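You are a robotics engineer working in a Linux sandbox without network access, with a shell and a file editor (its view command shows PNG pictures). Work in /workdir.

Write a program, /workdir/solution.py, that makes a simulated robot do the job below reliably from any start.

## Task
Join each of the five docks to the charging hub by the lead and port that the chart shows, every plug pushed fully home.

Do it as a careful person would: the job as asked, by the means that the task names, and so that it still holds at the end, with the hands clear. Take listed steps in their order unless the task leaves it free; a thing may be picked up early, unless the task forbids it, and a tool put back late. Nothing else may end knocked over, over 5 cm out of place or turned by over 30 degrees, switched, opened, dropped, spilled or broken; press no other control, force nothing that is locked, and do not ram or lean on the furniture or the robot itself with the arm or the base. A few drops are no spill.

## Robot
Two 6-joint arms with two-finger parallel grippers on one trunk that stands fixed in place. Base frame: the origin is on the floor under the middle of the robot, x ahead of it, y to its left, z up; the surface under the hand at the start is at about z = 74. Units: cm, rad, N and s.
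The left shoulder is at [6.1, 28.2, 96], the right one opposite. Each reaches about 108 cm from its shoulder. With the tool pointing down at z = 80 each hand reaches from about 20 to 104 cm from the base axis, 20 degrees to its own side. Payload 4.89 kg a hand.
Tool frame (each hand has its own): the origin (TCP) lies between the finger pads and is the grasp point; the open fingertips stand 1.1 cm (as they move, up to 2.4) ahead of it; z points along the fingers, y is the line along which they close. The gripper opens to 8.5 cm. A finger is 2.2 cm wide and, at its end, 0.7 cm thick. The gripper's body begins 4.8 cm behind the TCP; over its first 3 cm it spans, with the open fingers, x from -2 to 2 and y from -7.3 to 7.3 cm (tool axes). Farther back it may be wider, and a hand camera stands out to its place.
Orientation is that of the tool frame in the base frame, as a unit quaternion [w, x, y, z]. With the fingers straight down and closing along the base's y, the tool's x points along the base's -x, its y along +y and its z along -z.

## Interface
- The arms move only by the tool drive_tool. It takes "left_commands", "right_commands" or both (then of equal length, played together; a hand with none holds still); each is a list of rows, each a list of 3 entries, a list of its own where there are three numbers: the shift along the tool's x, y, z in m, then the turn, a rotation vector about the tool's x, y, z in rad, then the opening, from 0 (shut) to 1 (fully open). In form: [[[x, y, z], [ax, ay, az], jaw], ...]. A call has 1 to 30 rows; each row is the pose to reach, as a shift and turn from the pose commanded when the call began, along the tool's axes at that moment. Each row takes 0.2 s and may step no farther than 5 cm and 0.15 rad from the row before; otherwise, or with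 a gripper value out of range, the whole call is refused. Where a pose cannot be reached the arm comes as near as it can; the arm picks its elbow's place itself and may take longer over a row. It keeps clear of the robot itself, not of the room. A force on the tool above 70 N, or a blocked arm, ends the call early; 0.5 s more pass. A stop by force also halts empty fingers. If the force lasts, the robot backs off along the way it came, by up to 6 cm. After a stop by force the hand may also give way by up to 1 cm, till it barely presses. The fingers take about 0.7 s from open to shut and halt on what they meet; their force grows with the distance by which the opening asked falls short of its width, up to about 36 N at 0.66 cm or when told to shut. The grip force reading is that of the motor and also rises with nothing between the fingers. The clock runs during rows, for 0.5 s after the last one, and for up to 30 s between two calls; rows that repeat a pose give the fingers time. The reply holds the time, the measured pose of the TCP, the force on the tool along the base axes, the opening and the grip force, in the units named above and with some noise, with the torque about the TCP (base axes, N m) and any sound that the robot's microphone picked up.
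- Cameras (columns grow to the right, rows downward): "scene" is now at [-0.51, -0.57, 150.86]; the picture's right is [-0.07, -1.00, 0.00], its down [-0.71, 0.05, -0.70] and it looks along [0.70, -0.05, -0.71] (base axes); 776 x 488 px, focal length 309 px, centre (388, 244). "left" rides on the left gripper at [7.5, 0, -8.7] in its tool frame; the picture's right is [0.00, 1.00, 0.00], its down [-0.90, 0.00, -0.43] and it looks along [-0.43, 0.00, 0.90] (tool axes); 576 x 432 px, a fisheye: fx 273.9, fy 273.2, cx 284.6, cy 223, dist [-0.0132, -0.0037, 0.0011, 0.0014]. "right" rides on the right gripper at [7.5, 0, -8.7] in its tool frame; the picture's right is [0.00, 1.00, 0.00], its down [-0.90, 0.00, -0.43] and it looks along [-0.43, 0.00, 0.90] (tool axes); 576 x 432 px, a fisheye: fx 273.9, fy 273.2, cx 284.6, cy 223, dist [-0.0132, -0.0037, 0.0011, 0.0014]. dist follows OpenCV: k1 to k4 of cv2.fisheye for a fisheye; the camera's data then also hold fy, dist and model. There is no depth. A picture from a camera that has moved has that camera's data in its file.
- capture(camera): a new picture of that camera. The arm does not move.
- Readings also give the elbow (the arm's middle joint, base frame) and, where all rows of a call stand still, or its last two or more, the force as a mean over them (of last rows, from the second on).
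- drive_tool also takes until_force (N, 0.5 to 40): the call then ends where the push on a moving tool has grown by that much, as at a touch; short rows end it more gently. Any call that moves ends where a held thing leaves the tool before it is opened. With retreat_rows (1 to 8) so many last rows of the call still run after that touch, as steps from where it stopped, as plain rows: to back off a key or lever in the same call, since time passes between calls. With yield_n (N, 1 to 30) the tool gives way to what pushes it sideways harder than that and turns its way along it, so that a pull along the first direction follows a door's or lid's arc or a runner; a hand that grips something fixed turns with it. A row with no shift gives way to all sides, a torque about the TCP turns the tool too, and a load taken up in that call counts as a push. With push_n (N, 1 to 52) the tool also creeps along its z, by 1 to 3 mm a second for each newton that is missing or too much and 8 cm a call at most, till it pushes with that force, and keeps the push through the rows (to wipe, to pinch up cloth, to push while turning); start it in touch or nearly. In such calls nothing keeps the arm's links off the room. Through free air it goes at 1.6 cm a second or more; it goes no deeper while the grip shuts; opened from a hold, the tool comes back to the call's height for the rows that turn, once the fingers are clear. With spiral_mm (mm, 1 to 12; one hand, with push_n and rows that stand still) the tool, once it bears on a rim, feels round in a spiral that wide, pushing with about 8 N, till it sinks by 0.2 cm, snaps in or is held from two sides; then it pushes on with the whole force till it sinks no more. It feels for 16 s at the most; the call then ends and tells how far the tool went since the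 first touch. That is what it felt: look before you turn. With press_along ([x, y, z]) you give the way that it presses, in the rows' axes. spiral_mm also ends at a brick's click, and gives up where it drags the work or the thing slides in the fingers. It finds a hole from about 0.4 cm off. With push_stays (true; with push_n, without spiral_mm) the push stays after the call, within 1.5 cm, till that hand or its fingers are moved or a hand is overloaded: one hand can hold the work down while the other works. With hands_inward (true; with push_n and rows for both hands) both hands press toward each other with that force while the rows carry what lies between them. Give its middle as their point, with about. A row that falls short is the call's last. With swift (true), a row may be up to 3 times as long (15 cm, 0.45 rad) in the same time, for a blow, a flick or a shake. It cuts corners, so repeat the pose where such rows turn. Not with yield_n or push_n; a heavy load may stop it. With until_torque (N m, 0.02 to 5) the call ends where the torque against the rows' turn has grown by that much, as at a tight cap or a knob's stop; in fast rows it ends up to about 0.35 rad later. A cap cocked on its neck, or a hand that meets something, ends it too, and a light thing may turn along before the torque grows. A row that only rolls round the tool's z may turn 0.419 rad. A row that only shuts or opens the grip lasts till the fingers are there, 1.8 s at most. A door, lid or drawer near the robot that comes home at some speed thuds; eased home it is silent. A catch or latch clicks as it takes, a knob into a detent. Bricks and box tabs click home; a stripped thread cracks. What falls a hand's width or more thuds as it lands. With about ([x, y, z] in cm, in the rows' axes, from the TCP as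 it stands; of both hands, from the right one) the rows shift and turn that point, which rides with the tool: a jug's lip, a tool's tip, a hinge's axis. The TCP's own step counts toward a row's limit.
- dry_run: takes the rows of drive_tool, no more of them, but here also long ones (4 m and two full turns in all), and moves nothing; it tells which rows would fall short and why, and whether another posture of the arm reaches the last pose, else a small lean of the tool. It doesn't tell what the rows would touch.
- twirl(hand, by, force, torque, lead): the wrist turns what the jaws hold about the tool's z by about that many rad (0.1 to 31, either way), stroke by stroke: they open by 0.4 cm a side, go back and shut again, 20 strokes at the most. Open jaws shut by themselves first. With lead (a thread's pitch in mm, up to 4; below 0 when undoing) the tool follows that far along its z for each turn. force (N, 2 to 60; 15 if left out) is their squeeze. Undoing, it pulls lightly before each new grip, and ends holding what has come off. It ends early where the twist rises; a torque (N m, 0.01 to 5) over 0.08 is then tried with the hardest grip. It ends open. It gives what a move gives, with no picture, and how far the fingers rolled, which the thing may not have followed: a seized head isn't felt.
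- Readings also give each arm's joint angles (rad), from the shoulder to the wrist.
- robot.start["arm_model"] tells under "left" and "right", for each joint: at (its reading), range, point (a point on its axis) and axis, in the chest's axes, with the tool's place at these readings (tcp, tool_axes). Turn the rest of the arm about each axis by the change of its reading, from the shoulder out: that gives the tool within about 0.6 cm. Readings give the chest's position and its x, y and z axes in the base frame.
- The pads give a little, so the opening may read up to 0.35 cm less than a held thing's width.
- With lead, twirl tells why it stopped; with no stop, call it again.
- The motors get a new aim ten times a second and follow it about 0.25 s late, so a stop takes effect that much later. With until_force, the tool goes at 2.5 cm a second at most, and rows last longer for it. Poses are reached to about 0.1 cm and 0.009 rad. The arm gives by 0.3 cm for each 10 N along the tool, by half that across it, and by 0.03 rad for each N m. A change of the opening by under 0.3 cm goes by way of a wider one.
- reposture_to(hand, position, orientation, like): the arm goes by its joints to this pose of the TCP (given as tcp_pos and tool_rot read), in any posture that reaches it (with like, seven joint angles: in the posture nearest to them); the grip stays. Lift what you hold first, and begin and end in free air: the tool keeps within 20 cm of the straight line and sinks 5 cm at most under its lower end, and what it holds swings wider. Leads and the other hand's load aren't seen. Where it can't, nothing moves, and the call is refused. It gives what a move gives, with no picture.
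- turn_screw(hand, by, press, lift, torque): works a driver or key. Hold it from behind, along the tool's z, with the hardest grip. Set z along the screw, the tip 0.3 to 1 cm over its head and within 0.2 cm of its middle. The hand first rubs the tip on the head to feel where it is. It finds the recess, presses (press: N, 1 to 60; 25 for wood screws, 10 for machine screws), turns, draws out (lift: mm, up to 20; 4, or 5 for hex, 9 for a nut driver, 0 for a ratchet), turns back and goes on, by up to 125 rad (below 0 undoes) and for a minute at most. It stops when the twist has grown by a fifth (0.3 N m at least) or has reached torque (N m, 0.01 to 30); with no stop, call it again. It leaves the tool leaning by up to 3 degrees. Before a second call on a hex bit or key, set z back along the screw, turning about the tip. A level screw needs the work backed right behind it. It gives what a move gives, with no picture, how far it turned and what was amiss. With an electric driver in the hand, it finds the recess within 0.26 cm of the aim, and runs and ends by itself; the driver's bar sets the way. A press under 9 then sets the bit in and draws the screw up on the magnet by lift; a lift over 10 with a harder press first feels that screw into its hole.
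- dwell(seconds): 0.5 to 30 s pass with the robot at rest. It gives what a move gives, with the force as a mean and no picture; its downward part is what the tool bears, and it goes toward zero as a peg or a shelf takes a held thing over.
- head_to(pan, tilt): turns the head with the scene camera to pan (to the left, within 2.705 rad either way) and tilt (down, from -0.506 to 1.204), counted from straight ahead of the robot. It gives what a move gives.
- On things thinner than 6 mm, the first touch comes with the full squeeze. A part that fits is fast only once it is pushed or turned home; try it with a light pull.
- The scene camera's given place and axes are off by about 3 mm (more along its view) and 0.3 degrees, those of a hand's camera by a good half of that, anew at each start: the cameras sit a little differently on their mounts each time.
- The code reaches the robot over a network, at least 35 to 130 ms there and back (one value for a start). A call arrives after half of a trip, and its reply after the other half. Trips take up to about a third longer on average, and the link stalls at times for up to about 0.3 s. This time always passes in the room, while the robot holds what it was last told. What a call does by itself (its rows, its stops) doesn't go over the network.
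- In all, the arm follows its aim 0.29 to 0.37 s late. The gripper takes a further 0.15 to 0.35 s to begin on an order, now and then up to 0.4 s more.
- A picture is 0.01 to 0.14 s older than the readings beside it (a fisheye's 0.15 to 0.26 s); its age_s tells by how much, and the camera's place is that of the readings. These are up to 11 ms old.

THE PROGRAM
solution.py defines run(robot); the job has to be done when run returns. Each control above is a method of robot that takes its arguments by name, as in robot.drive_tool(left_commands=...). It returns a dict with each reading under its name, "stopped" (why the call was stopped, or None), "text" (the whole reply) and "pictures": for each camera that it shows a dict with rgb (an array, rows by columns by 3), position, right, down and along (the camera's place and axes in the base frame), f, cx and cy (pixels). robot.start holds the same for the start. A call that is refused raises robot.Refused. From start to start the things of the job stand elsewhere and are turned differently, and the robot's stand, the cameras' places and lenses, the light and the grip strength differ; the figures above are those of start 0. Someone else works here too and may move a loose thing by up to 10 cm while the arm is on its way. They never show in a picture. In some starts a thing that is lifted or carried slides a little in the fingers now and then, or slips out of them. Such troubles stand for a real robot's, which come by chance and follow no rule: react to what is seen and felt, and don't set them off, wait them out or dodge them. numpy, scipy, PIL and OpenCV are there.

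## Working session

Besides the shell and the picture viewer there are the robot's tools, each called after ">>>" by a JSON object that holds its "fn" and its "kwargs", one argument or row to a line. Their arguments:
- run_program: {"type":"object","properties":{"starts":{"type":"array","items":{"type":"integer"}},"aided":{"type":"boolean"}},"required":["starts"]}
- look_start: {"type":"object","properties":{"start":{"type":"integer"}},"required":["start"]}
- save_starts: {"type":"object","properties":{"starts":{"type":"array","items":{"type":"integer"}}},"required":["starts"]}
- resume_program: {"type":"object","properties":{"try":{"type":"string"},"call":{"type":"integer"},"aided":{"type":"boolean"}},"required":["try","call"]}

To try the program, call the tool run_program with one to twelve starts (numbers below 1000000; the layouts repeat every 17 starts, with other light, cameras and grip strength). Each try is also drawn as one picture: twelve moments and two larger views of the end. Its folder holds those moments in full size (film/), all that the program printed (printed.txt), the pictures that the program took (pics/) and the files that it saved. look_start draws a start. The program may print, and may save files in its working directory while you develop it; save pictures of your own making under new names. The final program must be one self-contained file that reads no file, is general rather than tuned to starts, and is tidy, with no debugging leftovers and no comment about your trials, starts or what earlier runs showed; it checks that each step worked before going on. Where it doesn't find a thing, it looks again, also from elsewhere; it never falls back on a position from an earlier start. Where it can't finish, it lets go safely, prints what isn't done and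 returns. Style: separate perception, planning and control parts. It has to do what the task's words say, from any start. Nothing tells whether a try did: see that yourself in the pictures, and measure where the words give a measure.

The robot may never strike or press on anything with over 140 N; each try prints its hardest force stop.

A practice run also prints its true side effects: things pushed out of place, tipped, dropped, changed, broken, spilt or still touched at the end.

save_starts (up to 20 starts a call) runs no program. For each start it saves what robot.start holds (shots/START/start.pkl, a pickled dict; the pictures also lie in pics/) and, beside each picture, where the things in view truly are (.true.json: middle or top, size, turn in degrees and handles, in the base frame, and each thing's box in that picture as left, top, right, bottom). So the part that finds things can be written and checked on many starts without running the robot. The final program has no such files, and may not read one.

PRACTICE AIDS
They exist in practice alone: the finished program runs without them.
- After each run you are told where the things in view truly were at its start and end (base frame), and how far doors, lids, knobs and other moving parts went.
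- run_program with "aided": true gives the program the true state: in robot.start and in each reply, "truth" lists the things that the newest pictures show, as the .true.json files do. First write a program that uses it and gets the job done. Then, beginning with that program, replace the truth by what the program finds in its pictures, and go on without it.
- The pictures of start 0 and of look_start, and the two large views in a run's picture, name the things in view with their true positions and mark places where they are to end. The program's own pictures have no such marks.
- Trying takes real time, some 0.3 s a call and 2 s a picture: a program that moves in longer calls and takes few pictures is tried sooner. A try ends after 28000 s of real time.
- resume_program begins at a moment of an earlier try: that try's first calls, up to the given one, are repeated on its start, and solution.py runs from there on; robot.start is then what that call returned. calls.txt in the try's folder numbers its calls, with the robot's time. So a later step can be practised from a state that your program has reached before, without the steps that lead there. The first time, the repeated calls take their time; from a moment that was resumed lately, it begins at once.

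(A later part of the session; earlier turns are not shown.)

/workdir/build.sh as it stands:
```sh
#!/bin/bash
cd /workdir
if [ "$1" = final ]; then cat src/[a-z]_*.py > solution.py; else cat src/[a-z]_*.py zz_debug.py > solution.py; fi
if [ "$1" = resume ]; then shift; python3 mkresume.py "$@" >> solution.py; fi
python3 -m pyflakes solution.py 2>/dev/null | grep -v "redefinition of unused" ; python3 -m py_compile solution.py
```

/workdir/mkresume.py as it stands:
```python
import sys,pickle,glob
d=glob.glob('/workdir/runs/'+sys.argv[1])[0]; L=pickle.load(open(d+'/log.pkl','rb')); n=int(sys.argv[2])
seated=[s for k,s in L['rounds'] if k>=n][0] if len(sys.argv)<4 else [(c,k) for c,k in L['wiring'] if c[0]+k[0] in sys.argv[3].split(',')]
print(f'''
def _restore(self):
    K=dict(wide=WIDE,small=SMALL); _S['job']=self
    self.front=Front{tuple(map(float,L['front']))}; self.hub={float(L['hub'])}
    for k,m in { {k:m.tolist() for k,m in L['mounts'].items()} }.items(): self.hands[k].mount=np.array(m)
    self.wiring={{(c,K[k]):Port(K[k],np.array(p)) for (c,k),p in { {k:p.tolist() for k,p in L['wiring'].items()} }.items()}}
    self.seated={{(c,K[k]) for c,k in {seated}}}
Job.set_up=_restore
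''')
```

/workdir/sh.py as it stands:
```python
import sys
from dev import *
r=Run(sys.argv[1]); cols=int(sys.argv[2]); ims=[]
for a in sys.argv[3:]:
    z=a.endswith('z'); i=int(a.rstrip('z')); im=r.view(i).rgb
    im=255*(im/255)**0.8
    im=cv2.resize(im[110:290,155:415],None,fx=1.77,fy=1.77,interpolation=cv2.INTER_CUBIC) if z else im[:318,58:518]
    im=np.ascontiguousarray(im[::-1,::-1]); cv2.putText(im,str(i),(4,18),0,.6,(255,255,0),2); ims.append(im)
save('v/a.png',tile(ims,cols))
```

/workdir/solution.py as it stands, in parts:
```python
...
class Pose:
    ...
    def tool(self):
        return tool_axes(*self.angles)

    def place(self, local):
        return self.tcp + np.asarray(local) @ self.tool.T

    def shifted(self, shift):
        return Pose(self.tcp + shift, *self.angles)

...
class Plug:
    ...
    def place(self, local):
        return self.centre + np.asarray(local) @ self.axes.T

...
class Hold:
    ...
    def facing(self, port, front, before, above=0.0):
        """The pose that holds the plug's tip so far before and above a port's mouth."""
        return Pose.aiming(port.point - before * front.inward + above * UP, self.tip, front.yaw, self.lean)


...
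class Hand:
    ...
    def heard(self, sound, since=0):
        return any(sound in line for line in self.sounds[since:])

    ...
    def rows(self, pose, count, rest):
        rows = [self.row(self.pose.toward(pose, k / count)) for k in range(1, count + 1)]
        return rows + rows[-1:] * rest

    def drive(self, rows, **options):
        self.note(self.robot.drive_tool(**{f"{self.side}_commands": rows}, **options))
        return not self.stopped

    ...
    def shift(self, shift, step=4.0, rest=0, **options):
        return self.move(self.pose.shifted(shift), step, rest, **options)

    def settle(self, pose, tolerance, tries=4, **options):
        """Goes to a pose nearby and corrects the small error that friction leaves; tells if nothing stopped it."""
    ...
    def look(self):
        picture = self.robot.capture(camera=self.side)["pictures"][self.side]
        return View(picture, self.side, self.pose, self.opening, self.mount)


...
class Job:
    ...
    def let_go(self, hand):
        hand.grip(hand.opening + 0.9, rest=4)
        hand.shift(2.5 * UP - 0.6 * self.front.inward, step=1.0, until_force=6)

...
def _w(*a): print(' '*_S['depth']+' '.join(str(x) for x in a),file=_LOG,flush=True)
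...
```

View /workdir/runs/011_start6/film.png

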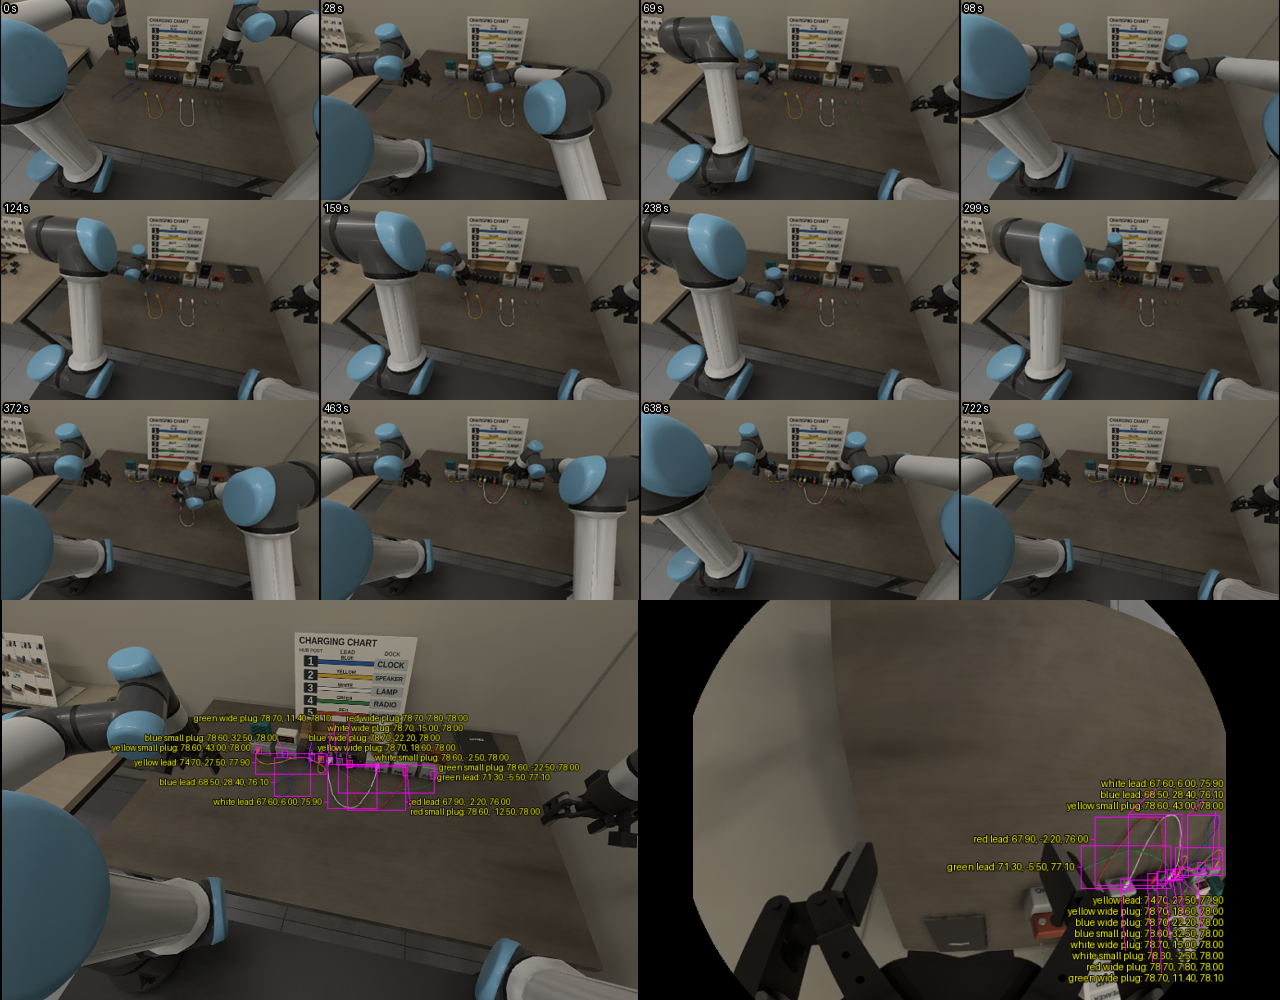

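```bash
cd /workdir && grep -n "look90 " -A52 runs/011_start6/log.txt | cut -c1-210 | grep -v "^.*look9[012] " | cut -d- -f2- | head -50; python3 sh.py 011_start6 3 91z 93z 94z 95z 103z 104z
```

```text
  < inspect [Plug(green small [ 66.89 -23.55  74.4 ] y0.19 p0.00 r0.00 m0.03) .]
    TRUE ([66.8, -23.6, 74.4], 0.19)
  < plugging_grasp Grasp(Pose([ 66.   -23.71  76.76] [0.19 0.3  0.  ]) o2.50)
  < trapped_length 0.00
  < plan_drag Drag(Grasp(Pose([ 63.17 -24.27  76.48] [0.19 0.04 0.  ]) o1.30) -> Pose([ 59.08 -24.04  76.66] [0.03 0.04 0.  ]) c2.0)
  > take [right Plug(green small [ 66.89 -23.55  74.4 ] y0.19 p0.00 r0.00 m0.03) Grasp(Pose([ 66.   -23.71  76.76] [0.19 0.3  0.  ]) o2.50)]
   #331 look93 right 
   > shut_on [right Grasp(Pose([ 66.   -23.71  76.76] [0.19 0.3  0.  ]) o2.50) Plug(green small [ 66.89 -23.55  74.4 ] y0.19 p0.00 r0.00 m0.03)]
    #332 t524.0 r n4 Pose([ 66.23 -23.7   78.01] [ 0.19  0.3  -0.  ]) F [ 0.1  0.7 -0.3] w 2.49 [4] 
    #333 t525.0 r n2 Pose([ 65.89 -23.79  77.61] [ 0.19  0.3  -0.  ]) F [0.9 0.2 0.1] w 2.49 [4] 
    #334 t526.1 r n2 Pose([ 65.99 -23.76  77.73] [ 0.18  0.3  -0.  ]) F [-0.5  0.  -0.2] w 2.49 [4] 
    #335 t527.4 r n3 Pose([ 66.01 -23.72  76.75] [0.19 0.3  0.  ]) F [ 0.  -1.3  0.5] w 2.49 [4] 
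    #336 t529.5 r n5 Pose([ 66.01 -23.72  76.75] [0.19 0.3  0.  ]) F [-0.   0.3  0.1] w 1.37  
  < take Hold(green small [-0.17  0.    2.51] l0.299)
  #337 look94 right TRUE green small plug [66.8, -23.6, 74.4] tilt 90 local [-0.07 -0.03  2.48]
  > bring [right Hold(green small [-0.17  0.    2.51] l0.299) Port[ 79.88 -22.39  78.  ]]
   #338 t532.5 r n3 Pose([ 66.28 -23.53  82.6 ] [0.19 0.3  0.  ]) F [0.5 1.3 0.5] w 1.37 [5] 
   #339 t536.7 r n5 Pose([ 74.72 -22.58  82.6 ] [-0.   0.3  0. ]) F [ 0.1 -0.1 -0.3] w 1.37 [5] 
   #340 t538.4 r n2 Pose([ 75.86 -22.34  80.27] [-0.   0.3  0. ]) F [ 0.   0.2 -0.3] w 1.37 [5] 
  #341 look95 right TRUE green small plug [76.6, -22.3, 78.0] tilt 90 local [-0.04  0.04  2.39]
  > insert [right Hold(green small [-0.17  0.    2.51] l0.299) Port[ 79.88 -22.39  78.  ]]
   #342 t539.8 r n3 Pose([ 76.63 -22.31  80.25] [-0.    0.3  -0.01]) F [ 0.1  0.2 -0.5] w 1.37 [8] 
   #343 t540.8 r n2 Pose([ 76.66 -22.52  80.37] [-0.   0.3  0. ]) F [-0.9 -0.3  0.4] w 1.37 [8] 
   #344 t541.9 r n2 Pose([ 76.64 -22.4   80.47] [-0.   0.3  0. ]) F [-1.   0.2  0.8] w 1.37 [8] 
   #345 t543.0 r n2 Pose([ 76.66 -22.4   80.35] [-0.    0.29  0.  ]) F [ 0.5 -0.4  0.2] w 1.37 [8] 
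   #346 t545.7 r n13 Pose([ 77.23 -22.29  80.29] [-0.    0.28  0.  ]) F [-2.4  0.6 -0.5] w 1.37 [18] stopped in row 11 (right hand): FORCE
   #347 t546.9 r n3 Pose([ 76.41 -22.35  80.42] [-0.    0.32  0.  ]) F [-0.2  0.4  1. ] w 1.37  
   #348 t548.0 r n2 Pose([ 76.64 -22.41  80.5 ] [-0.    0.3  -0.01]) F [-0.2  0.2 -0.3] w 1.37 [8] 
   #349 t549.2 r n2 Pose([ 76.55 -22.43  80.62] [0.   0.3  0.01]) F [-0.1 -0.2 -0.4] w 1.37 [8] 
   #350 t550.2 r n2 Pose([ 76.64 -22.38  80.71] [ 0.   0.3 -0. ]) F [ 0.8  0.5 -0.2] w 1.37 [8] 
   #351 t551.3 r n2 Pose([ 76.66 -22.5   80.49] [-0.01  0.3   0.01]) F [ 0.2  0.6 -0.6] w 1.37 [8] 
   #352 t552.4 r n2 Pose([ 76.61 -22.3   80.69] [ 0.   0.3 -0. ]) F [-0.3  0.1 -0.5] w 1.37 [8] 
   #353 t555.0 r n13 Pose([ 77.19 -22.26  80.72] [ 0.    0.29 -0.  ]) F [-2.8  0.   0.3] w 1.37 [18] stopped in row 10 (right hand): FORCE
   #354 t556.1 r n2 Pose([ 76.35 -22.48  80.62] [ 0.    0.31 -0.01]) F [-0.3  0.7  0.1] w 1.37  
   #355 t557.4 r n3 Pose([ 76.68 -22.39  80.04] [-0.01  0.3  -0.  ]) F [ 0.6 -0.1 -0.5] w 1.37 [8] 
   #356 t560.0 r n13 Pose([ 77.21 -22.36  79.97] [-0.01  0.28 -0.  ]) F [-2.8 -0.6 -0.3] w 1.37 [18] stopped in row 10 (right hand): FORCE
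   #357 t561.0 r n2 Pose([ 76.39 -22.41  80.11] [0.   0.31 0.01]) F [-0.7  0.3  0. ] w 1.37  
   #358 t562.3 r n3 Pose([ 76.61 -22.39  80.8 ] [0.  0.3 0. ]) F [ 0.8 -0.6 -0.3] w 1.37 [8] 
   #359 t564.9 r n13 Pose([ 77.21 -22.27  80.81] [ 0.    0.28 -0.  ]) F [-2.2 -0.7 -0.1] w 1.37 [18] stopped in row 10 (right hand): FORCE
   #360 t565.9 r n2 Pose([ 76.37 -22.46  80.83] [ 0.    0.31 -0.  ]) F [0.7 0.5 0. ] w 1.37  
   !! insert Setback('the green plug did not go into its port')
  > put_back [right Pose([ 66.   -23.71  76.76] [0.19 0.3  0.  ])]
   #361 t567.2 r n2 Pose([ 74.7  -22.43  80.89] [ 0.    0.31 -0.  ]) F [-0.2  0.3 -0.6] w 1.37 [5] 
   #362 t568.7 r n2 Pose([ 74.78 -22.4   82.98] [ 0.    0.31 -0.  ]) F [ 0.2  0.1 -0.1] w 1.37 [5] 
   #363 t572.9 r n5 Pose([ 66.07 -23.66  82.79] [ 0.18  0.3  -0.  ]) F [ 0.   0.4 -0.4] w 1.37 [5] 
   #364 t575.9 r n6 Pose([ 66.13 -23.53  77.  ] [ 0.18  0.31 -0.  ]) F [-0.2  0.1  0.7] w 1.37 [3] 
  !! handle Setback('the green plug did not go into its port')
 > withdraw [right]
  #365 t577.6 r n3 Pose([ 66.12 -23.53  77.  ] [ 0.18  0.3  -0.  ]) F [ 0.  -0.2 -0. ] w 2.34  
  #366 t581.0 r n4 Pose([ 66.1  -23.53  83.86] [ 0.18  0.3  -0.  ]) F [-0.2  0.2 -1.5] w 2.34 [8] 
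```

View /workdir/v/a.png

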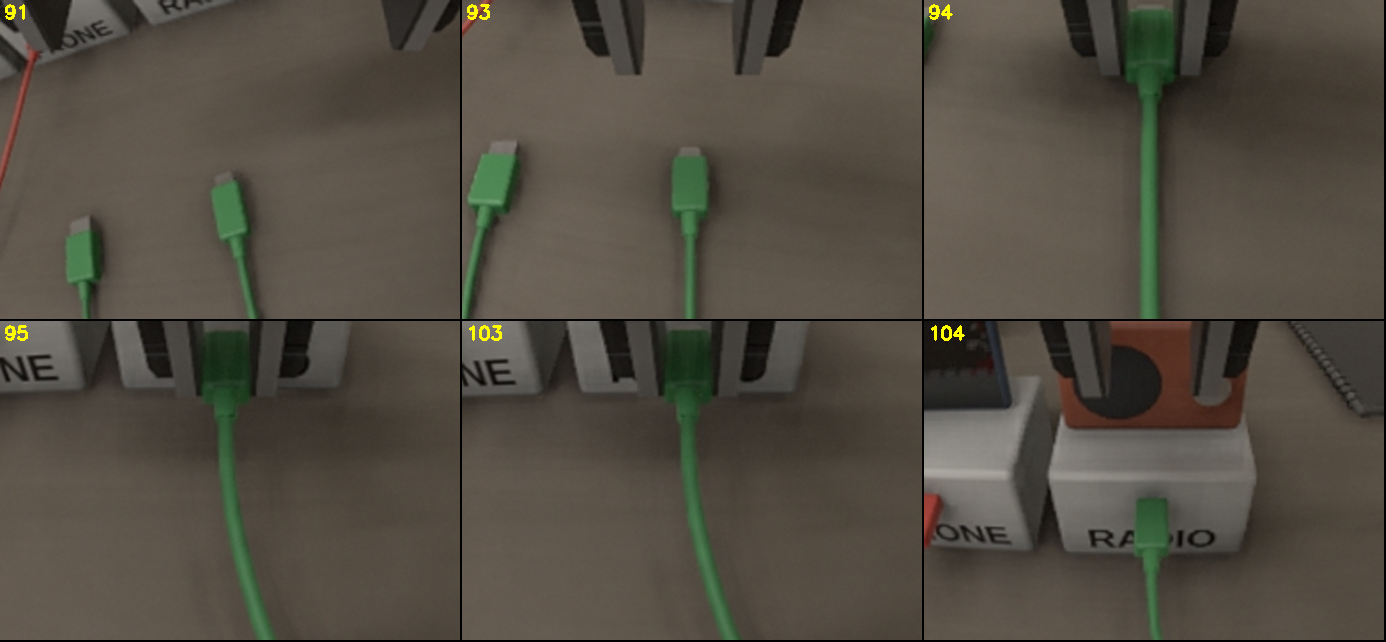

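```bash
cd /workdir && ./build.sh && cat >> solution.py <<'E'
_cnt=[0]
def _exp(self,hand,hold,port):
    for aside,above in ((0.25,0),(-0.25,0),(0,0.3),(0,-0.3),(0.25,0.25),(0,0.5),(0,-0.5),(-0.4,0),(0,0)):
        before=hold.facing(port,self.front,0.35,above).shifted(aside*self.front.rightward)
        hand.settle(before,0.07,3,until_force=8)
        _w('EXP',hold.kind.name,aside,above)
        mark=len(hand.sounds)
        hand.shift(0.9*self.front.inward,step=0.15,until_force=4)
        hand.drive(hand.rows(hand.pose,1,1),push_n=20,spiral_mm=5,press_along=(hand.pose.tool.T@self.front.inward).tolist())
        _w('TEXT',[l for l in _S['o']['text'].split('\n') if not l.startswith(('left','right','chest','head','t:'))])
        _w('RES',hand.heard('snap',mark),'depth',round((hand.pose.place(hold.tip)-port.point)@self.front.inward,2))
        if (aside,above)==(0,0): break
        hand.shift(-2.0*self.front.inward,step=0.3)
        hand.look()
    _cnt[0]+=1
    if _cnt[0]==2: self.let_go(hand); raise SystemError
Job.insert=_exp
_r2=run
def run(robot):
    try: _r2(robot)
    except SystemError: pass
    raise SystemExit(1)
E
python3 -m py_compile solution.py
```

```text
(no output)
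```

>>> {"fn": "run_program", "kwargs": {
  "starts": [6,2],
  "aided": true
}}

```text
start 6: the program crashed; ended at 372 s after 195 calls; force stops 0; side effects: none; picture: runs/012_start6/film.png
truly, at the start (base frame, cm): yellow lead middle [54.1, 17.5, 74.3]; yellow wide plug middle [65.1, 26.4, 74.4], turned -63.0 degrees; yellow small plug middle [64.5, 17.7, 74.5], turned -60.0 degrees; blue lead middle [61.2, 42.8, 74.2]; blue wide plug middle [73.5, 40.8, 74.4], turned -118.0 degrees; blue small plug middle [69.7, 33.8, 74.4], turned -118.0 degrees; white lead middle [53.2, -4.3, 74.2]; white wide plug middle [64.5, 1.2, 74.4], turned -83.0 degrees; white small plug middle [65.4, -6.8, 74.4], turned -83.0 degrees; red lead middle [62.0, 9.7, 74.2]; red wide plug middle [74.2, 11.3, 74.4], turned -101.0 degrees; red small plug middle [72.9, 3.5, 74.4], turned -102.0 degrees; green lead middle [54.5, -21.9, 74.2]; green wide plug middle [65.4, -15.8, 74.4], turned -79.0 degrees; green small plug middle [66.8, -23.6, 74.4], turned -79.0 degrees
truly, at the end (base frame, cm): yellow lead middle [54.1, 17.5, 74.3]; yellow wide plug middle [65.1, 26.4, 74.4], turned -63.0 degrees; yellow small plug middle [64.5, 17.7, 74.5], turned -60.0 degrees; blue lead middle [68.4, 28.2, 76.4]; blue wide plug middle [78.7, 22.3, 78.0], turned -92.0 degrees; blue small plug middle [78.6, 32.5, 78.0], turned -90.0 degrees; white lead middle [53.2, -4.3, 74.2]; white wide plug middle [64.5, 1.2, 74.4], turned -83.0 degrees; white small plug middle [65.4, -6.8, 74.4], turned -83.0 degrees; red lead middle [62.0, 9.7, 74.2]; red wide plug middle [74.2, 11.3, 74.4], turned -101.0 degrees; red small plug middle [72.9, 3.5, 74.4], turned -102.0 degrees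; green lead middle [54.5, -21.9, 74.2]; green wide plug middle [65.4, -15.8, 74.4], turned -79.0 degrees; green small plug middle [66.8, -23.6, 74.4], turned -79.0 degrees; charging chart middle [102.5, 11.7, 92.9], turned -84.0 degrees
seated 1 calls 195 t 372.2 cpu 11

start 2: the program crashed; ended at 391 s after 205 calls; force stops 0; side effects: none; picture: runs/012_start2/film.png
truly, at the start (base frame, cm): yellow lead middle [68.2, 13.0, 74.3]; yellow wide plug middle [80.4, 17.5, 74.4], turned -97.0 degrees; yellow small plug middle [79.3, 9.6, 74.4], turned -97.0 degrees; blue lead middle [56.3, 9.5, 74.2]; blue wide plug middle [65.9, 17.4, 74.4], turned -69.0 degrees; blue small plug middle [68.6, 9.9, 74.4], turned -69.0 degrees; white lead middle [65.4, -16.4, 74.2]; white wide plug middle [77.9, -15.6, 74.4], turned -105.0 degrees; white small plug middle [75.8, -23.3, 74.4], turned -105.0 degrees; red lead middle [67.1, -1.8, 74.2]; red wide plug middle [79.6, -0.8, 74.4], turned -104.0 degrees; red small plug middle [77.5, -8.6, 74.4], turned -104.0 degrees; green lead middle [65.9, -38.4, 74.2]; green wide plug middle [77.2, -33.1, 74.4], turned -83.0 degrees; green small plug middle [78.0, -41.1, 74.4], turned -83.0 degrees
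truly, at the end (base frame, cm): yellow lead middle [68.2, 13.0, 74.3]; yellow wide plug middle [80.4, 17.5, 74.4], turned -97.0 degrees; yellow small plug middle [79.3, 9.6, 74.4], turned -97.0 degrees; blue lead middle [56.3, 9.5, 74.2]; blue wide plug middle [65.9, 17.4, 74.4], turned -69.0 degrees; blue small plug middle [68.6, 9.9, 74.4], turned -69.0 degrees; white lead middle [65.4, -16.4, 74.2]; white wide plug middle [77.9, -15.6, 74.4], turned -105.0 degrees; white small plug middle [75.8, -23.3, 74.4], turned -105.0 degrees; red lead middle [72.9, -17.3, 76.1]; red wide plug middle [83.7, -7.2, 78.1], turned -90.0 degrees; red small plug middle [83.6, -27.5, 78.0], turned -91.0 degrees; green lead middle [65.9, -38.4, 74.2]; green wide plug middle [77.2, -33.1, 74.4], turned -83.0 degrees; green small plug middle [78.0, -41.1, 74.4], turned -83.0 degrees; charging chart middle [107.0, -15.7, 92.9], turned -83.0 degrees
seated 1 calls 205 t 391.3 cpu 11
```

```bash
cd /workdir && grep -E "EXP|RES|TEXT|TRUE" runs/012_start*/log.txt | cut -c1-260; ls runs | tail; wc -l src/*.py; cat build.sh
```

```text
runs/012_start2/log.txt:    TRUE ([77.5, -8.6, 74.4], -0.24)
runs/012_start2/log.txt:  #42 look17 right TRUE red small plug [77.5, -8.5, 74.4] tilt 90 local [-0.04 -0.06  2.42]
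runs/012_start2/log.txt:  EXP small 0.25 0
runs/012_start2/log.txt:  TEXT ['the right tool went since the first touch: [0.72, 0.25, 0.13]', 'heard: snap', 'stopped in row 2 (right hand): it sank and bears again, or is held from two sides; the commanded pose is now the measured one']
runs/012_start2/log.txt:  RES True depth 0.73
runs/012_start2/log.txt:  #52 look18 right TRUE red small plug [81.6, -27.4, 77.9] tilt 89 local [-0.11 -0.02  2.41]
runs/012_start2/log.txt:  EXP small -0.25 0
runs/012_start2/log.txt:  TEXT ['the right tool went since the first touch: [0.77, -0.12, 0.13]', 'heard: snap', 'stopped in row 2 (right hand): it sank and bears again, or is held from two sides; the commanded pose is now the measured one']
runs/012_start2/log.txt:  RES True depth 0.77
runs/012_start2/log.txt:  #59 look19 right TRUE red small plug [81.7, -27.4, 78.0] tilt 87 local [-0.13  0.02  2.41]
runs/012_start2/log.txt:  EXP small 0 0.3
runs/012_start2/log.txt:  TEXT ['the right tool went since the first touch: [0.75, 0.1, -0.23]', 'heard: snap', 'stopped in row 2 (right hand): it sank and bears again, or is held from two sides; the commanded pose is now the measured one']
runs/012_start2/log.txt:  RES True depth 0.73
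runs/012_start2/log.txt:  #64 look20 right TRUE red small plug [81.7, -27.6, 78.0] tilt 88 local [-0.12 -0.03  2.42]
runs/012_start2/log.txt:  EXP small 0 -0.3
runs/012_start2/log.txt:  TEXT ['the right tool went since the first touch: [0.78, -0.01, 0.38]', 'heard: snap', 'stopped in row 2 (right hand): it sank and bears again, or is held from two sides; the commanded pose is now the measured one']
runs/012_start2/log.txt:  RES True depth 0.73
runs/012_start2/log.txt:  #71 look21 right TRUE red small plug [81.7, -27.5, 78.0] tilt 90 local [-0.09  0.02  2.41]
runs/012_start2/log.txt:  EXP small 0.25 0.25
runs/012_start2/log.txt:  TEXT ['the right tool went since the first touch: [0.81, 0.09, -0.14]', 'heard: snap', 'stopped in row 2 (right hand): it sank and bears again, or is held from two sides; the commanded pose is now the measured one']
runs/012_start2/log.txt:  RES True depth 0.72
runs/012_start2/log.txt:  #78 look22 right TRUE red small plug [81.6, -27.5, 78.0] tilt 89 local [-0.13  0.01  2.34]
runs/012_start2/log.txt:  EXP small 0 0.5
runs/012_start2/log.txt:  TEXT ['the right tool went since the first touch: [0.8, 0.06, -0.27]', 'heard: snap', 'stopped in row 2 (right hand): it sank and bears again, or is held from two sides; the commanded pose is now the measured one']
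runs/012_start2/log.txt:  RES True depth 0.72
runs/012_start2/log.txt:  #84 look23 right TRUE red small plug [81.7, -27.5, 78.1] tilt 87 local [-0.11 -0.04  2.39]
runs/012_start2/log.txt:  EXP small 0 -0.5
runs/012_start2/log.txt:  TEXT ['the right tool went since the first touch: [0.76, -0.08, 0.72]', 'heard: snap', 'stopped in row 2 (right hand): it sank and bears again, or is held from two sides; the commanded pose is now the measured one']
runs/012_start2/log.txt:  RES True depth 0.79
runs/012_start2/log.txt:  #91 look24 right TRUE red small plug [81.7, -27.5, 78.1] tilt 86 local [-0.04 -0.04  2.51]
runs/012_start2/log.txt:  EXP small -0.4 0
runs/012_start2/log.txt:  TEXT ['the right tool went since the first touch: [0.78, -0.38, 0.31]', 'heard: snap', 'stopped in row 2 (right hand): it sank and bears again, or is held from two sides; the commanded pose is now the measured one']
runs/012_start2/log.txt:  RES True depth 0.77
runs/012_start2/log.txt:  #97 look25 right TRUE red small plug [81.7, -27.4, 78.1] tilt 85 local [-0.04  0.04  2.52]
runs/012_start2/log.txt:  EXP small 0 0
runs/012_start2/log.txt:  TEXT ['the right tool went since the first touch: [0.72, 0.01, 0.19]', 'heard: snap', 'stopped in row 2 (right hand): it sank and bears again, or is held from two sides; the commanded pose is now the measured one']
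runs/012_start2/log.txt:  RES True depth 0.78
runs/012_start2/log.txt:    TRUE ([79.9, -1.5, 74.4], 0.84)
runs/012_start2/log.txt:  #146 look43 right TRUE red wide plug [79.9, -1.5, 74.4] tilt 90 local [-0.16  0.01  2.53]
runs/012_start2/log.txt:  EXP wide 0.25 0
runs/012_start2/log.txt:  TEXT ['the right tool went since the first touch: [0.96, 0.28, 0.15]', 'heard: snap', 'stopped in row 2 (right hand): it sank and bears again, or is held from two sides; the commanded pose is now the measured one']
runs/012_start2/log.txt:  RES True depth 0.95
runs/012_start2/log.txt:  #154 look44 right TRUE red wide plug [81.9, -7.2, 78.1] tilt 89 local [-0.15  0.    2.44]
runs/012_start2/log.txt:  EXP wide -0.25 0
runs/012_start2/log.txt:  TEXT ['the right tool went since the first touch: [1.02, -0.24, 0.21]', 'heard: snap', 'stopped in row 2 (right hand): it sank and bears again, or is held from two sides; the commanded pose is now the measured one']
runs/012_start2/log.txt:  RES True depth 0.96
runs/012_start2/log.txt:  #160 look45 right TRUE red wide plug [81.8, -7.2, 78.1] tilt 86 local [-0.18 -0.06  2.42]
runs/012_start2/log.txt:  EXP wide 0 0.3
runs/012_start2/log.txt:  TEXT ['the right tool went since the first touch: [1.06, 0.01, -0.08]', 'heard: snap', 'stopped in row 2 (right hand): it sank and bears again, or is held from two sides; the commanded pose is now the measured one']
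runs/012_start2/log.txt:  RES True depth 0.95
runs/012_start2/log.txt:  #167 look46 right TRUE red wide plug [81.7, -7.2, 78.2] tilt 83 local [-0.13  0.02  2.51]
runs/012_start2/log.txt:  EXP wide 0 -0.3
runs/012_start2/log.txt:  TEXT ['the right tool went since the first touch: [1.02, -0.03, 0.5]', 'heard: snap', 'stopped in row 2 (right hand): it sank and bears again, or is held from two sides; the commanded pose is now the measured one']
runs/012_start2/log.txt:  RES True depth 0.98
runs/012_start2/log.txt:  #173 look47 right TRUE red wide plug [81.6, -7.1, 78.3] tilt 85 local [-0.11  0.05  2.42]
runs/012_start2/log.txt:  EXP wide 0.25 0.25
runs/012_start2/log.txt:  TEXT ['the right tool went since the first touch: [1.02, 0.27, 0.12]', 'heard: snap', 'stopped in row 2 (right hand): it sank and bears again, or is held from two sides; the commanded pose is now the measured one']
runs/012_start2/log.txt:  RES True depth 0.95
runs/012_start2/log.txt:  #178 look48 right TRUE red wide plug [81.7, -7.2, 78.2] tilt 85 local [-0.13 -0.03  2.46]
runs/012_start2/log.txt:  EXP wide 0 0.5
runs/012_start2/log.txt:  TEXT ['the right tool went since the first touch: [1.04, -0.04, -0.2]', 'heard: snap', 'stopped in row 2 (right hand): it sank and bears again, or is held from two sides; the commanded pose is now the measured one']
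runs/012_start2/log.txt:  RES True depth 0.99
runs/012_start2/log.txt:  #185 look49 right TRUE red wide plug [81.8, -7.2, 78.1] tilt 83 local [-0.15 -0.02  2.48]
runs/012_start2/log.txt:  EXP wide 0 -0.5
runs/012_start2/log.txt:  TEXT ['the right tool went since the first touch: [1.0, -0.01, 0.63]', 'heard: snap', 'stopped in row 2 (right hand): it sank and bears again, or is held from two sides; the commanded pose is now the measured one']
runs/012_start2/log.txt:  RES True depth 0.98
runs/012_start2/log.txt:  #192 look50 right TRUE red wide plug [81.7, -7.3, 78.1] tilt 84 local [-0.1   0.02  2.53]
runs/012_start2/log.txt:  EXP wide -0.4 0
runs/012_start2/log.txt:  TEXT ['the right tool went since the first touch: [1.02, -0.37, 0.26]', 'heard: snap', 'stopped in row 2 (right hand): it sank and bears again, or is held from two sides; the commanded pose is now the measured one']
runs/012_start2/log.txt:  RES True depth 0.96
runs/012_start2/log.txt:  #199 look51 right TRUE red wide plug [81.7, -7.0, 78.2] tilt 84 local [-0.05  0.02  2.5 ]
runs/012_start2/log.txt:  EXP wide 0 0
runs/012_start2/log.txt:  TEXT ['the right tool went since the first touch: [0.84, 0.02, 0.17]', 'heard: snap', 'stopped in row 2 (right hand): it sank and bears again, or is held from two sides; the commanded pose is now the measured one']
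runs/012_start2/log.txt:  RES True depth 0.98
runs/012_start6/log.txt:    TRUE ([73.5, 40.8, 74.4], -0.49)
runs/012_start6/log.txt:  #43 look17 left TRUE blue wide plug [73.5, 40.8, 74.5] tilt 90 local [-0.24 -0.02  2.46]
runs/012_start6/log.txt:  EXP wide 0.25 0
runs/012_start6/log.txt:  TEXT ['the left tool went since the first touch: [1.04, 0.24, 0.18]', 'heard: snap', 'stopped in row 2 (left hand): it sank and bears again, or is held from two sides; the commanded pose is now the measured one']
runs/012_start6/log.txt:  RES True depth 0.93
runs/012_start6/log.txt:  #52 look18 left TRUE blue wide plug [76.8, 22.2, 78.0] tilt 87 local [-0.23 -0.01  2.55]
runs/012_start6/log.txt:  EXP wide -0.25 0
runs/012_start6/log.txt:  TEXT ['the left tool went since the first touch: [1.05, -0.18, 0.19]', 'heard: snap', 'stopped in row 2 (left hand): it sank and bears again, or is held from two sides; the commanded pose is now the measured one']
runs/012_start6/log.txt:  RES True depth 0.94
runs/012_start6/log.txt:  #57 look19 left TRUE blue wide plug [76.7, 22.3, 78.0] tilt 87 local [-0.21  0.05  2.56]
runs/012_start6/log.txt:  EXP wide 0 0.3
runs/012_start6/log.txt:  TEXT ['the left tool went since the first touch: [1.03, 0.12, -0.07]', 'heard: snap', 'stopped in row 2 (left hand): it sank and bears again, or is held from two sides; the commanded pose is now the measured one']
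runs/012_start6/log.txt:  RES True depth 0.92
runs/012_start6/log.txt:  #64 look20 left TRUE blue wide plug [76.7, 22.3, 78.2] tilt 85 local [-0.18  0.    2.46]
runs/012_start6/log.txt:  EXP wide 0 -0.3
runs/012_start6/log.txt:  TEXT ['the left tool went since the first touch: [0.97, -0.09, 0.59]', 'heard: snap', 'stopped in row 2 (left hand): it sank and bears again, or is held from two sides; the commanded pose is now the measured one']
runs/012_start6/log.txt:  RES True depth 0.94
runs/012_start6/log.txt:  #71 look21 left TRUE blue wide plug [76.7, 22.2, 78.1] tilt 88 local [-0.19  0.05  2.52]
runs/012_start6/log.txt:  EXP wide 0.25 0.25
runs/012_start6/log.txt:  TEXT ['the left tool went since the first touch: [1.06, 0.21, 0.05]', 'heard: snap', 'stopped in row 2 (left hand): it sank and bears again, or is held from two sides; the commanded pose is now the measured one']
runs/012_start6/log.txt:  RES True depth 0.94
runs/012_start6/log.txt:  #76 look22 left TRUE blue wide plug [76.8, 22.2, 78.2] tilt 83 local [-0.21 -0.04  2.57]
runs/012_start6/log.txt:  EXP wide 0 0.5
runs/012_start6/log.txt:  TEXT ['the left tool went since the first touch: [1.11, -0.02, 0.0]', 'heard: snap', 'stopped in row 2 (left hand): it sank and bears again, or is held from two sides; the commanded pose is now the measured one']
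runs/012_start6/log.txt:  RES True depth 0.97
runs/012_start6/log.txt:  #81 look23 left TRUE blue wide plug [76.7, 22.2, 78.3] tilt 79 local [-0.15 -0.02  2.5 ]
runs/012_start6/log.txt:  EXP wide 0 -0.5
runs/012_start6/log.txt:  TEXT ['the left tool went since the first touch: [1.01, 0.01, 0.76]', 'heard: snap', 'stopped in row 2 (left hand): it sank and bears again, or is held from two sides; the commanded pose is now the measured one']
runs/012_start6/log.txt:  RES True depth 0.95
runs/012_start6/log.txt:  #87 look24 left TRUE blue wide plug [76.7, 22.3, 78.2] tilt 84 local [-0.16  0.02  2.48]
runs/012_start6/log.txt:  EXP wide -0.4 0
runs/012_start6/log.txt:  TEXT ['the left tool went since the first touch: [1.03, -0.51, 0.26]', 'heard: snap', 'stopped in row 2 (left hand): it sank and bears again, or is held from two sides; the commanded pose is now the measured one']
runs/012_start6/log.txt:  RES True depth 0.97
runs/012_start6/log.txt:  #93 look25 left TRUE blue wide plug [76.8, 22.2, 78.1] tilt 83 local [-0.2  -0.01  2.52]
runs/012_start6/log.txt:  EXP wide 0 0
runs/012_start6/log.txt:  TEXT ['the left tool went since the first touch: [0.84, -0.01, 0.17]', 'heard: snap', 'stopped in row 2 (left hand): it sank and bears again, or is held from two sides; the commanded pose is now the measured one']
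runs/012_start6/log.txt:  RES True depth 0.98
runs/012_start6/log.txt:    TRUE ([72.0, 31.3, 74.4], 0.51)
runs/012_start6/log.txt:  #144 look43 left TRUE blue small plug [71.9, 31.4, 74.4] tilt 90 local [-0.04  0.    2.43]
runs/012_start6/log.txt:  EXP small 0.25 0
runs/012_start6/log.txt:  TEXT ['the left tool went since the first touch: [0.77, 0.24, 0.11]', 'heard: snap', 'stopped in row 2 (left hand): it sank and bears again, or is held from two sides; the commanded pose is now the measured one']
runs/012_start6/log.txt:  RES True depth 0.72
runs/012_start6/log.txt:  #152 look44 left TRUE blue small plug [76.6, 32.4, 77.9] tilt 88 local [-0.15  0.02  2.39]
runs/012_start6/log.txt:  EXP small -0.25 0
runs/012_start6/log.txt:  TEXT ['the left tool went since the first touch: [0.76, -0.32, 0.04]', 'heard: snap', 'stopped in row 2 (left hand): it sank and bears again, or is held from two sides; the commanded pose is now the measured one']
runs/012_start6/log.txt:  RES True depth 0.75
runs/012_start6/log.txt:  #158 look45 left TRUE blue small plug [76.6, 32.6, 78.1] tilt 87 local [-0.1  -0.02  2.34]
runs/012_start6/log.txt:  EXP small 0 0.3
runs/012_start6/log.txt:  TEXT ['the left tool went since the first touch: [0.79, 0.03, 0.05]', 'heard: snap', 'stopped in row 2 (left hand): it sank and bears again, or is held from two sides; the commanded pose is now the measured one']
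runs/012_start6/log.txt:  RES True depth 0.75
runs/012_start6/log.txt:  #164 look46 left TRUE blue small plug [76.6, 32.5, 78.1] tilt 85 local [-0.07  0.    2.35]
runs/012_start6/log.txt:  EXP small 0 -0.3
runs/012_start6/log.txt:  TEXT ['the left tool went since the first touch: [0.73, -0.07, 0.39]', 'heard: snap', 'stopped in row 2 (left hand): it sank and bears again, or is held from two sides; the commanded pose is now the measured one']
runs/012_start6/log.txt:  RES True depth 0.74
runs/012_start6/log.txt:  #169 look47 left TRUE blue small plug [76.7, 32.6, 78.1] tilt 85 local [-0.08  0.04  2.46]
runs/012_start6/log.txt:  EXP small 0.25 0.25
runs/012_start6/log.txt:  TEXT ['the left tool went since the first touch: [0.78, 0.19, 0.04]', 'heard: snap', 'stopped in row 2 (left hand): it sank and bears again, or is held from two sides; the commanded pose is now the measured one']
runs/012_start6/log.txt:  RES True depth 0.76
runs/012_start6/log.txt:  #174 look48 left TRUE blue small plug [76.6, 32.5, 78.2] tilt 82 local [-0.01 -0.03  2.46]
runs/012_start6/log.txt:  EXP small 0 0.5
runs/012_start6/log.txt:  TEXT ['the left tool went since the first touch: [0.81, 0.12, -0.04]', 'heard: snap', 'stopped in row 2 (left hand): it sank and bears again, or is held from two sides; the commanded pose is now the measured one']
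runs/012_start6/log.txt:  RES True depth 0.79
runs/012_start6/log.txt:  #179 look49 left TRUE blue small plug [76.7, 32.4, 78.2] tilt 79 local [-0.02 -0.06  2.45]
runs/012_start6/log.txt:  EXP small 0 -0.5
runs/012_start6/log.txt:  TEXT ['the left tool went since the first touch: [0.63, -0.1, 0.66]', 'heard: snap', 'stopped in row 2 (left hand): it sank and bears again, or is held from two sides; the commanded pose is now the measured one']
runs/012_start6/log.txt:  RES True depth 0.78
runs/012_start6/log.txt:  #185 look50 left TRUE blue small plug [76.5, 32.5, 78.2] tilt 86 local [-0.01 -0.04  2.37]
runs/012_start6/log.txt:  EXP small -0.4 0
runs/012_start6/log.txt:  TEXT ['the left tool went since the first touch: [0.43, -0.25, -0.03]']
runs/012_start6/log.txt:  RES False depth 0.6
runs/012_start6/log.txt:  #190 look51 left TRUE blue small plug [76.6, 32.5, 78.2] tilt 91 local [0.04 0.   2.33]
runs/012_start6/log.txt:  EXP small 0 0
runs/012_start6/log.txt:  TEXT ['the left tool went since the first touch: [0.63, -0.07, 0.09]', 'heard: snap', 'stopped in row 2 (left hand): it sank and bears again, or is held from two sides; the commanded pose is now the measured one']
runs/012_start6/log.txt:  RES True depth 0.86
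009_start4
010_start1
010_start15
010_start4
011_start15
011_start2
011_start5
011_start6
012_start2
012_start6
  197 src/a_geom.py
  176 src/b_station.py
  119 src/c_chart.py
  318 src/d_leads.py
  290 src/e_plan.py
   94 src/f_control.py
  354 src/g_job.py
 1548 total
#!/bin/bash
cd /workdir
if [ "$1" = final ]; then cat src/[a-z]_*.py > solution.py; else cat src/[a-z]_*.py zz_debug.py > solution.py; fi
if [ "$1" = resume ]; then shift; python3 mkresume.py "$@" >> solution.py; fi
python3 -m pyflakes solution.py 2>/dev/null | grep -v "redefinition of unused" ; python3 -m py_compile solution.py
```

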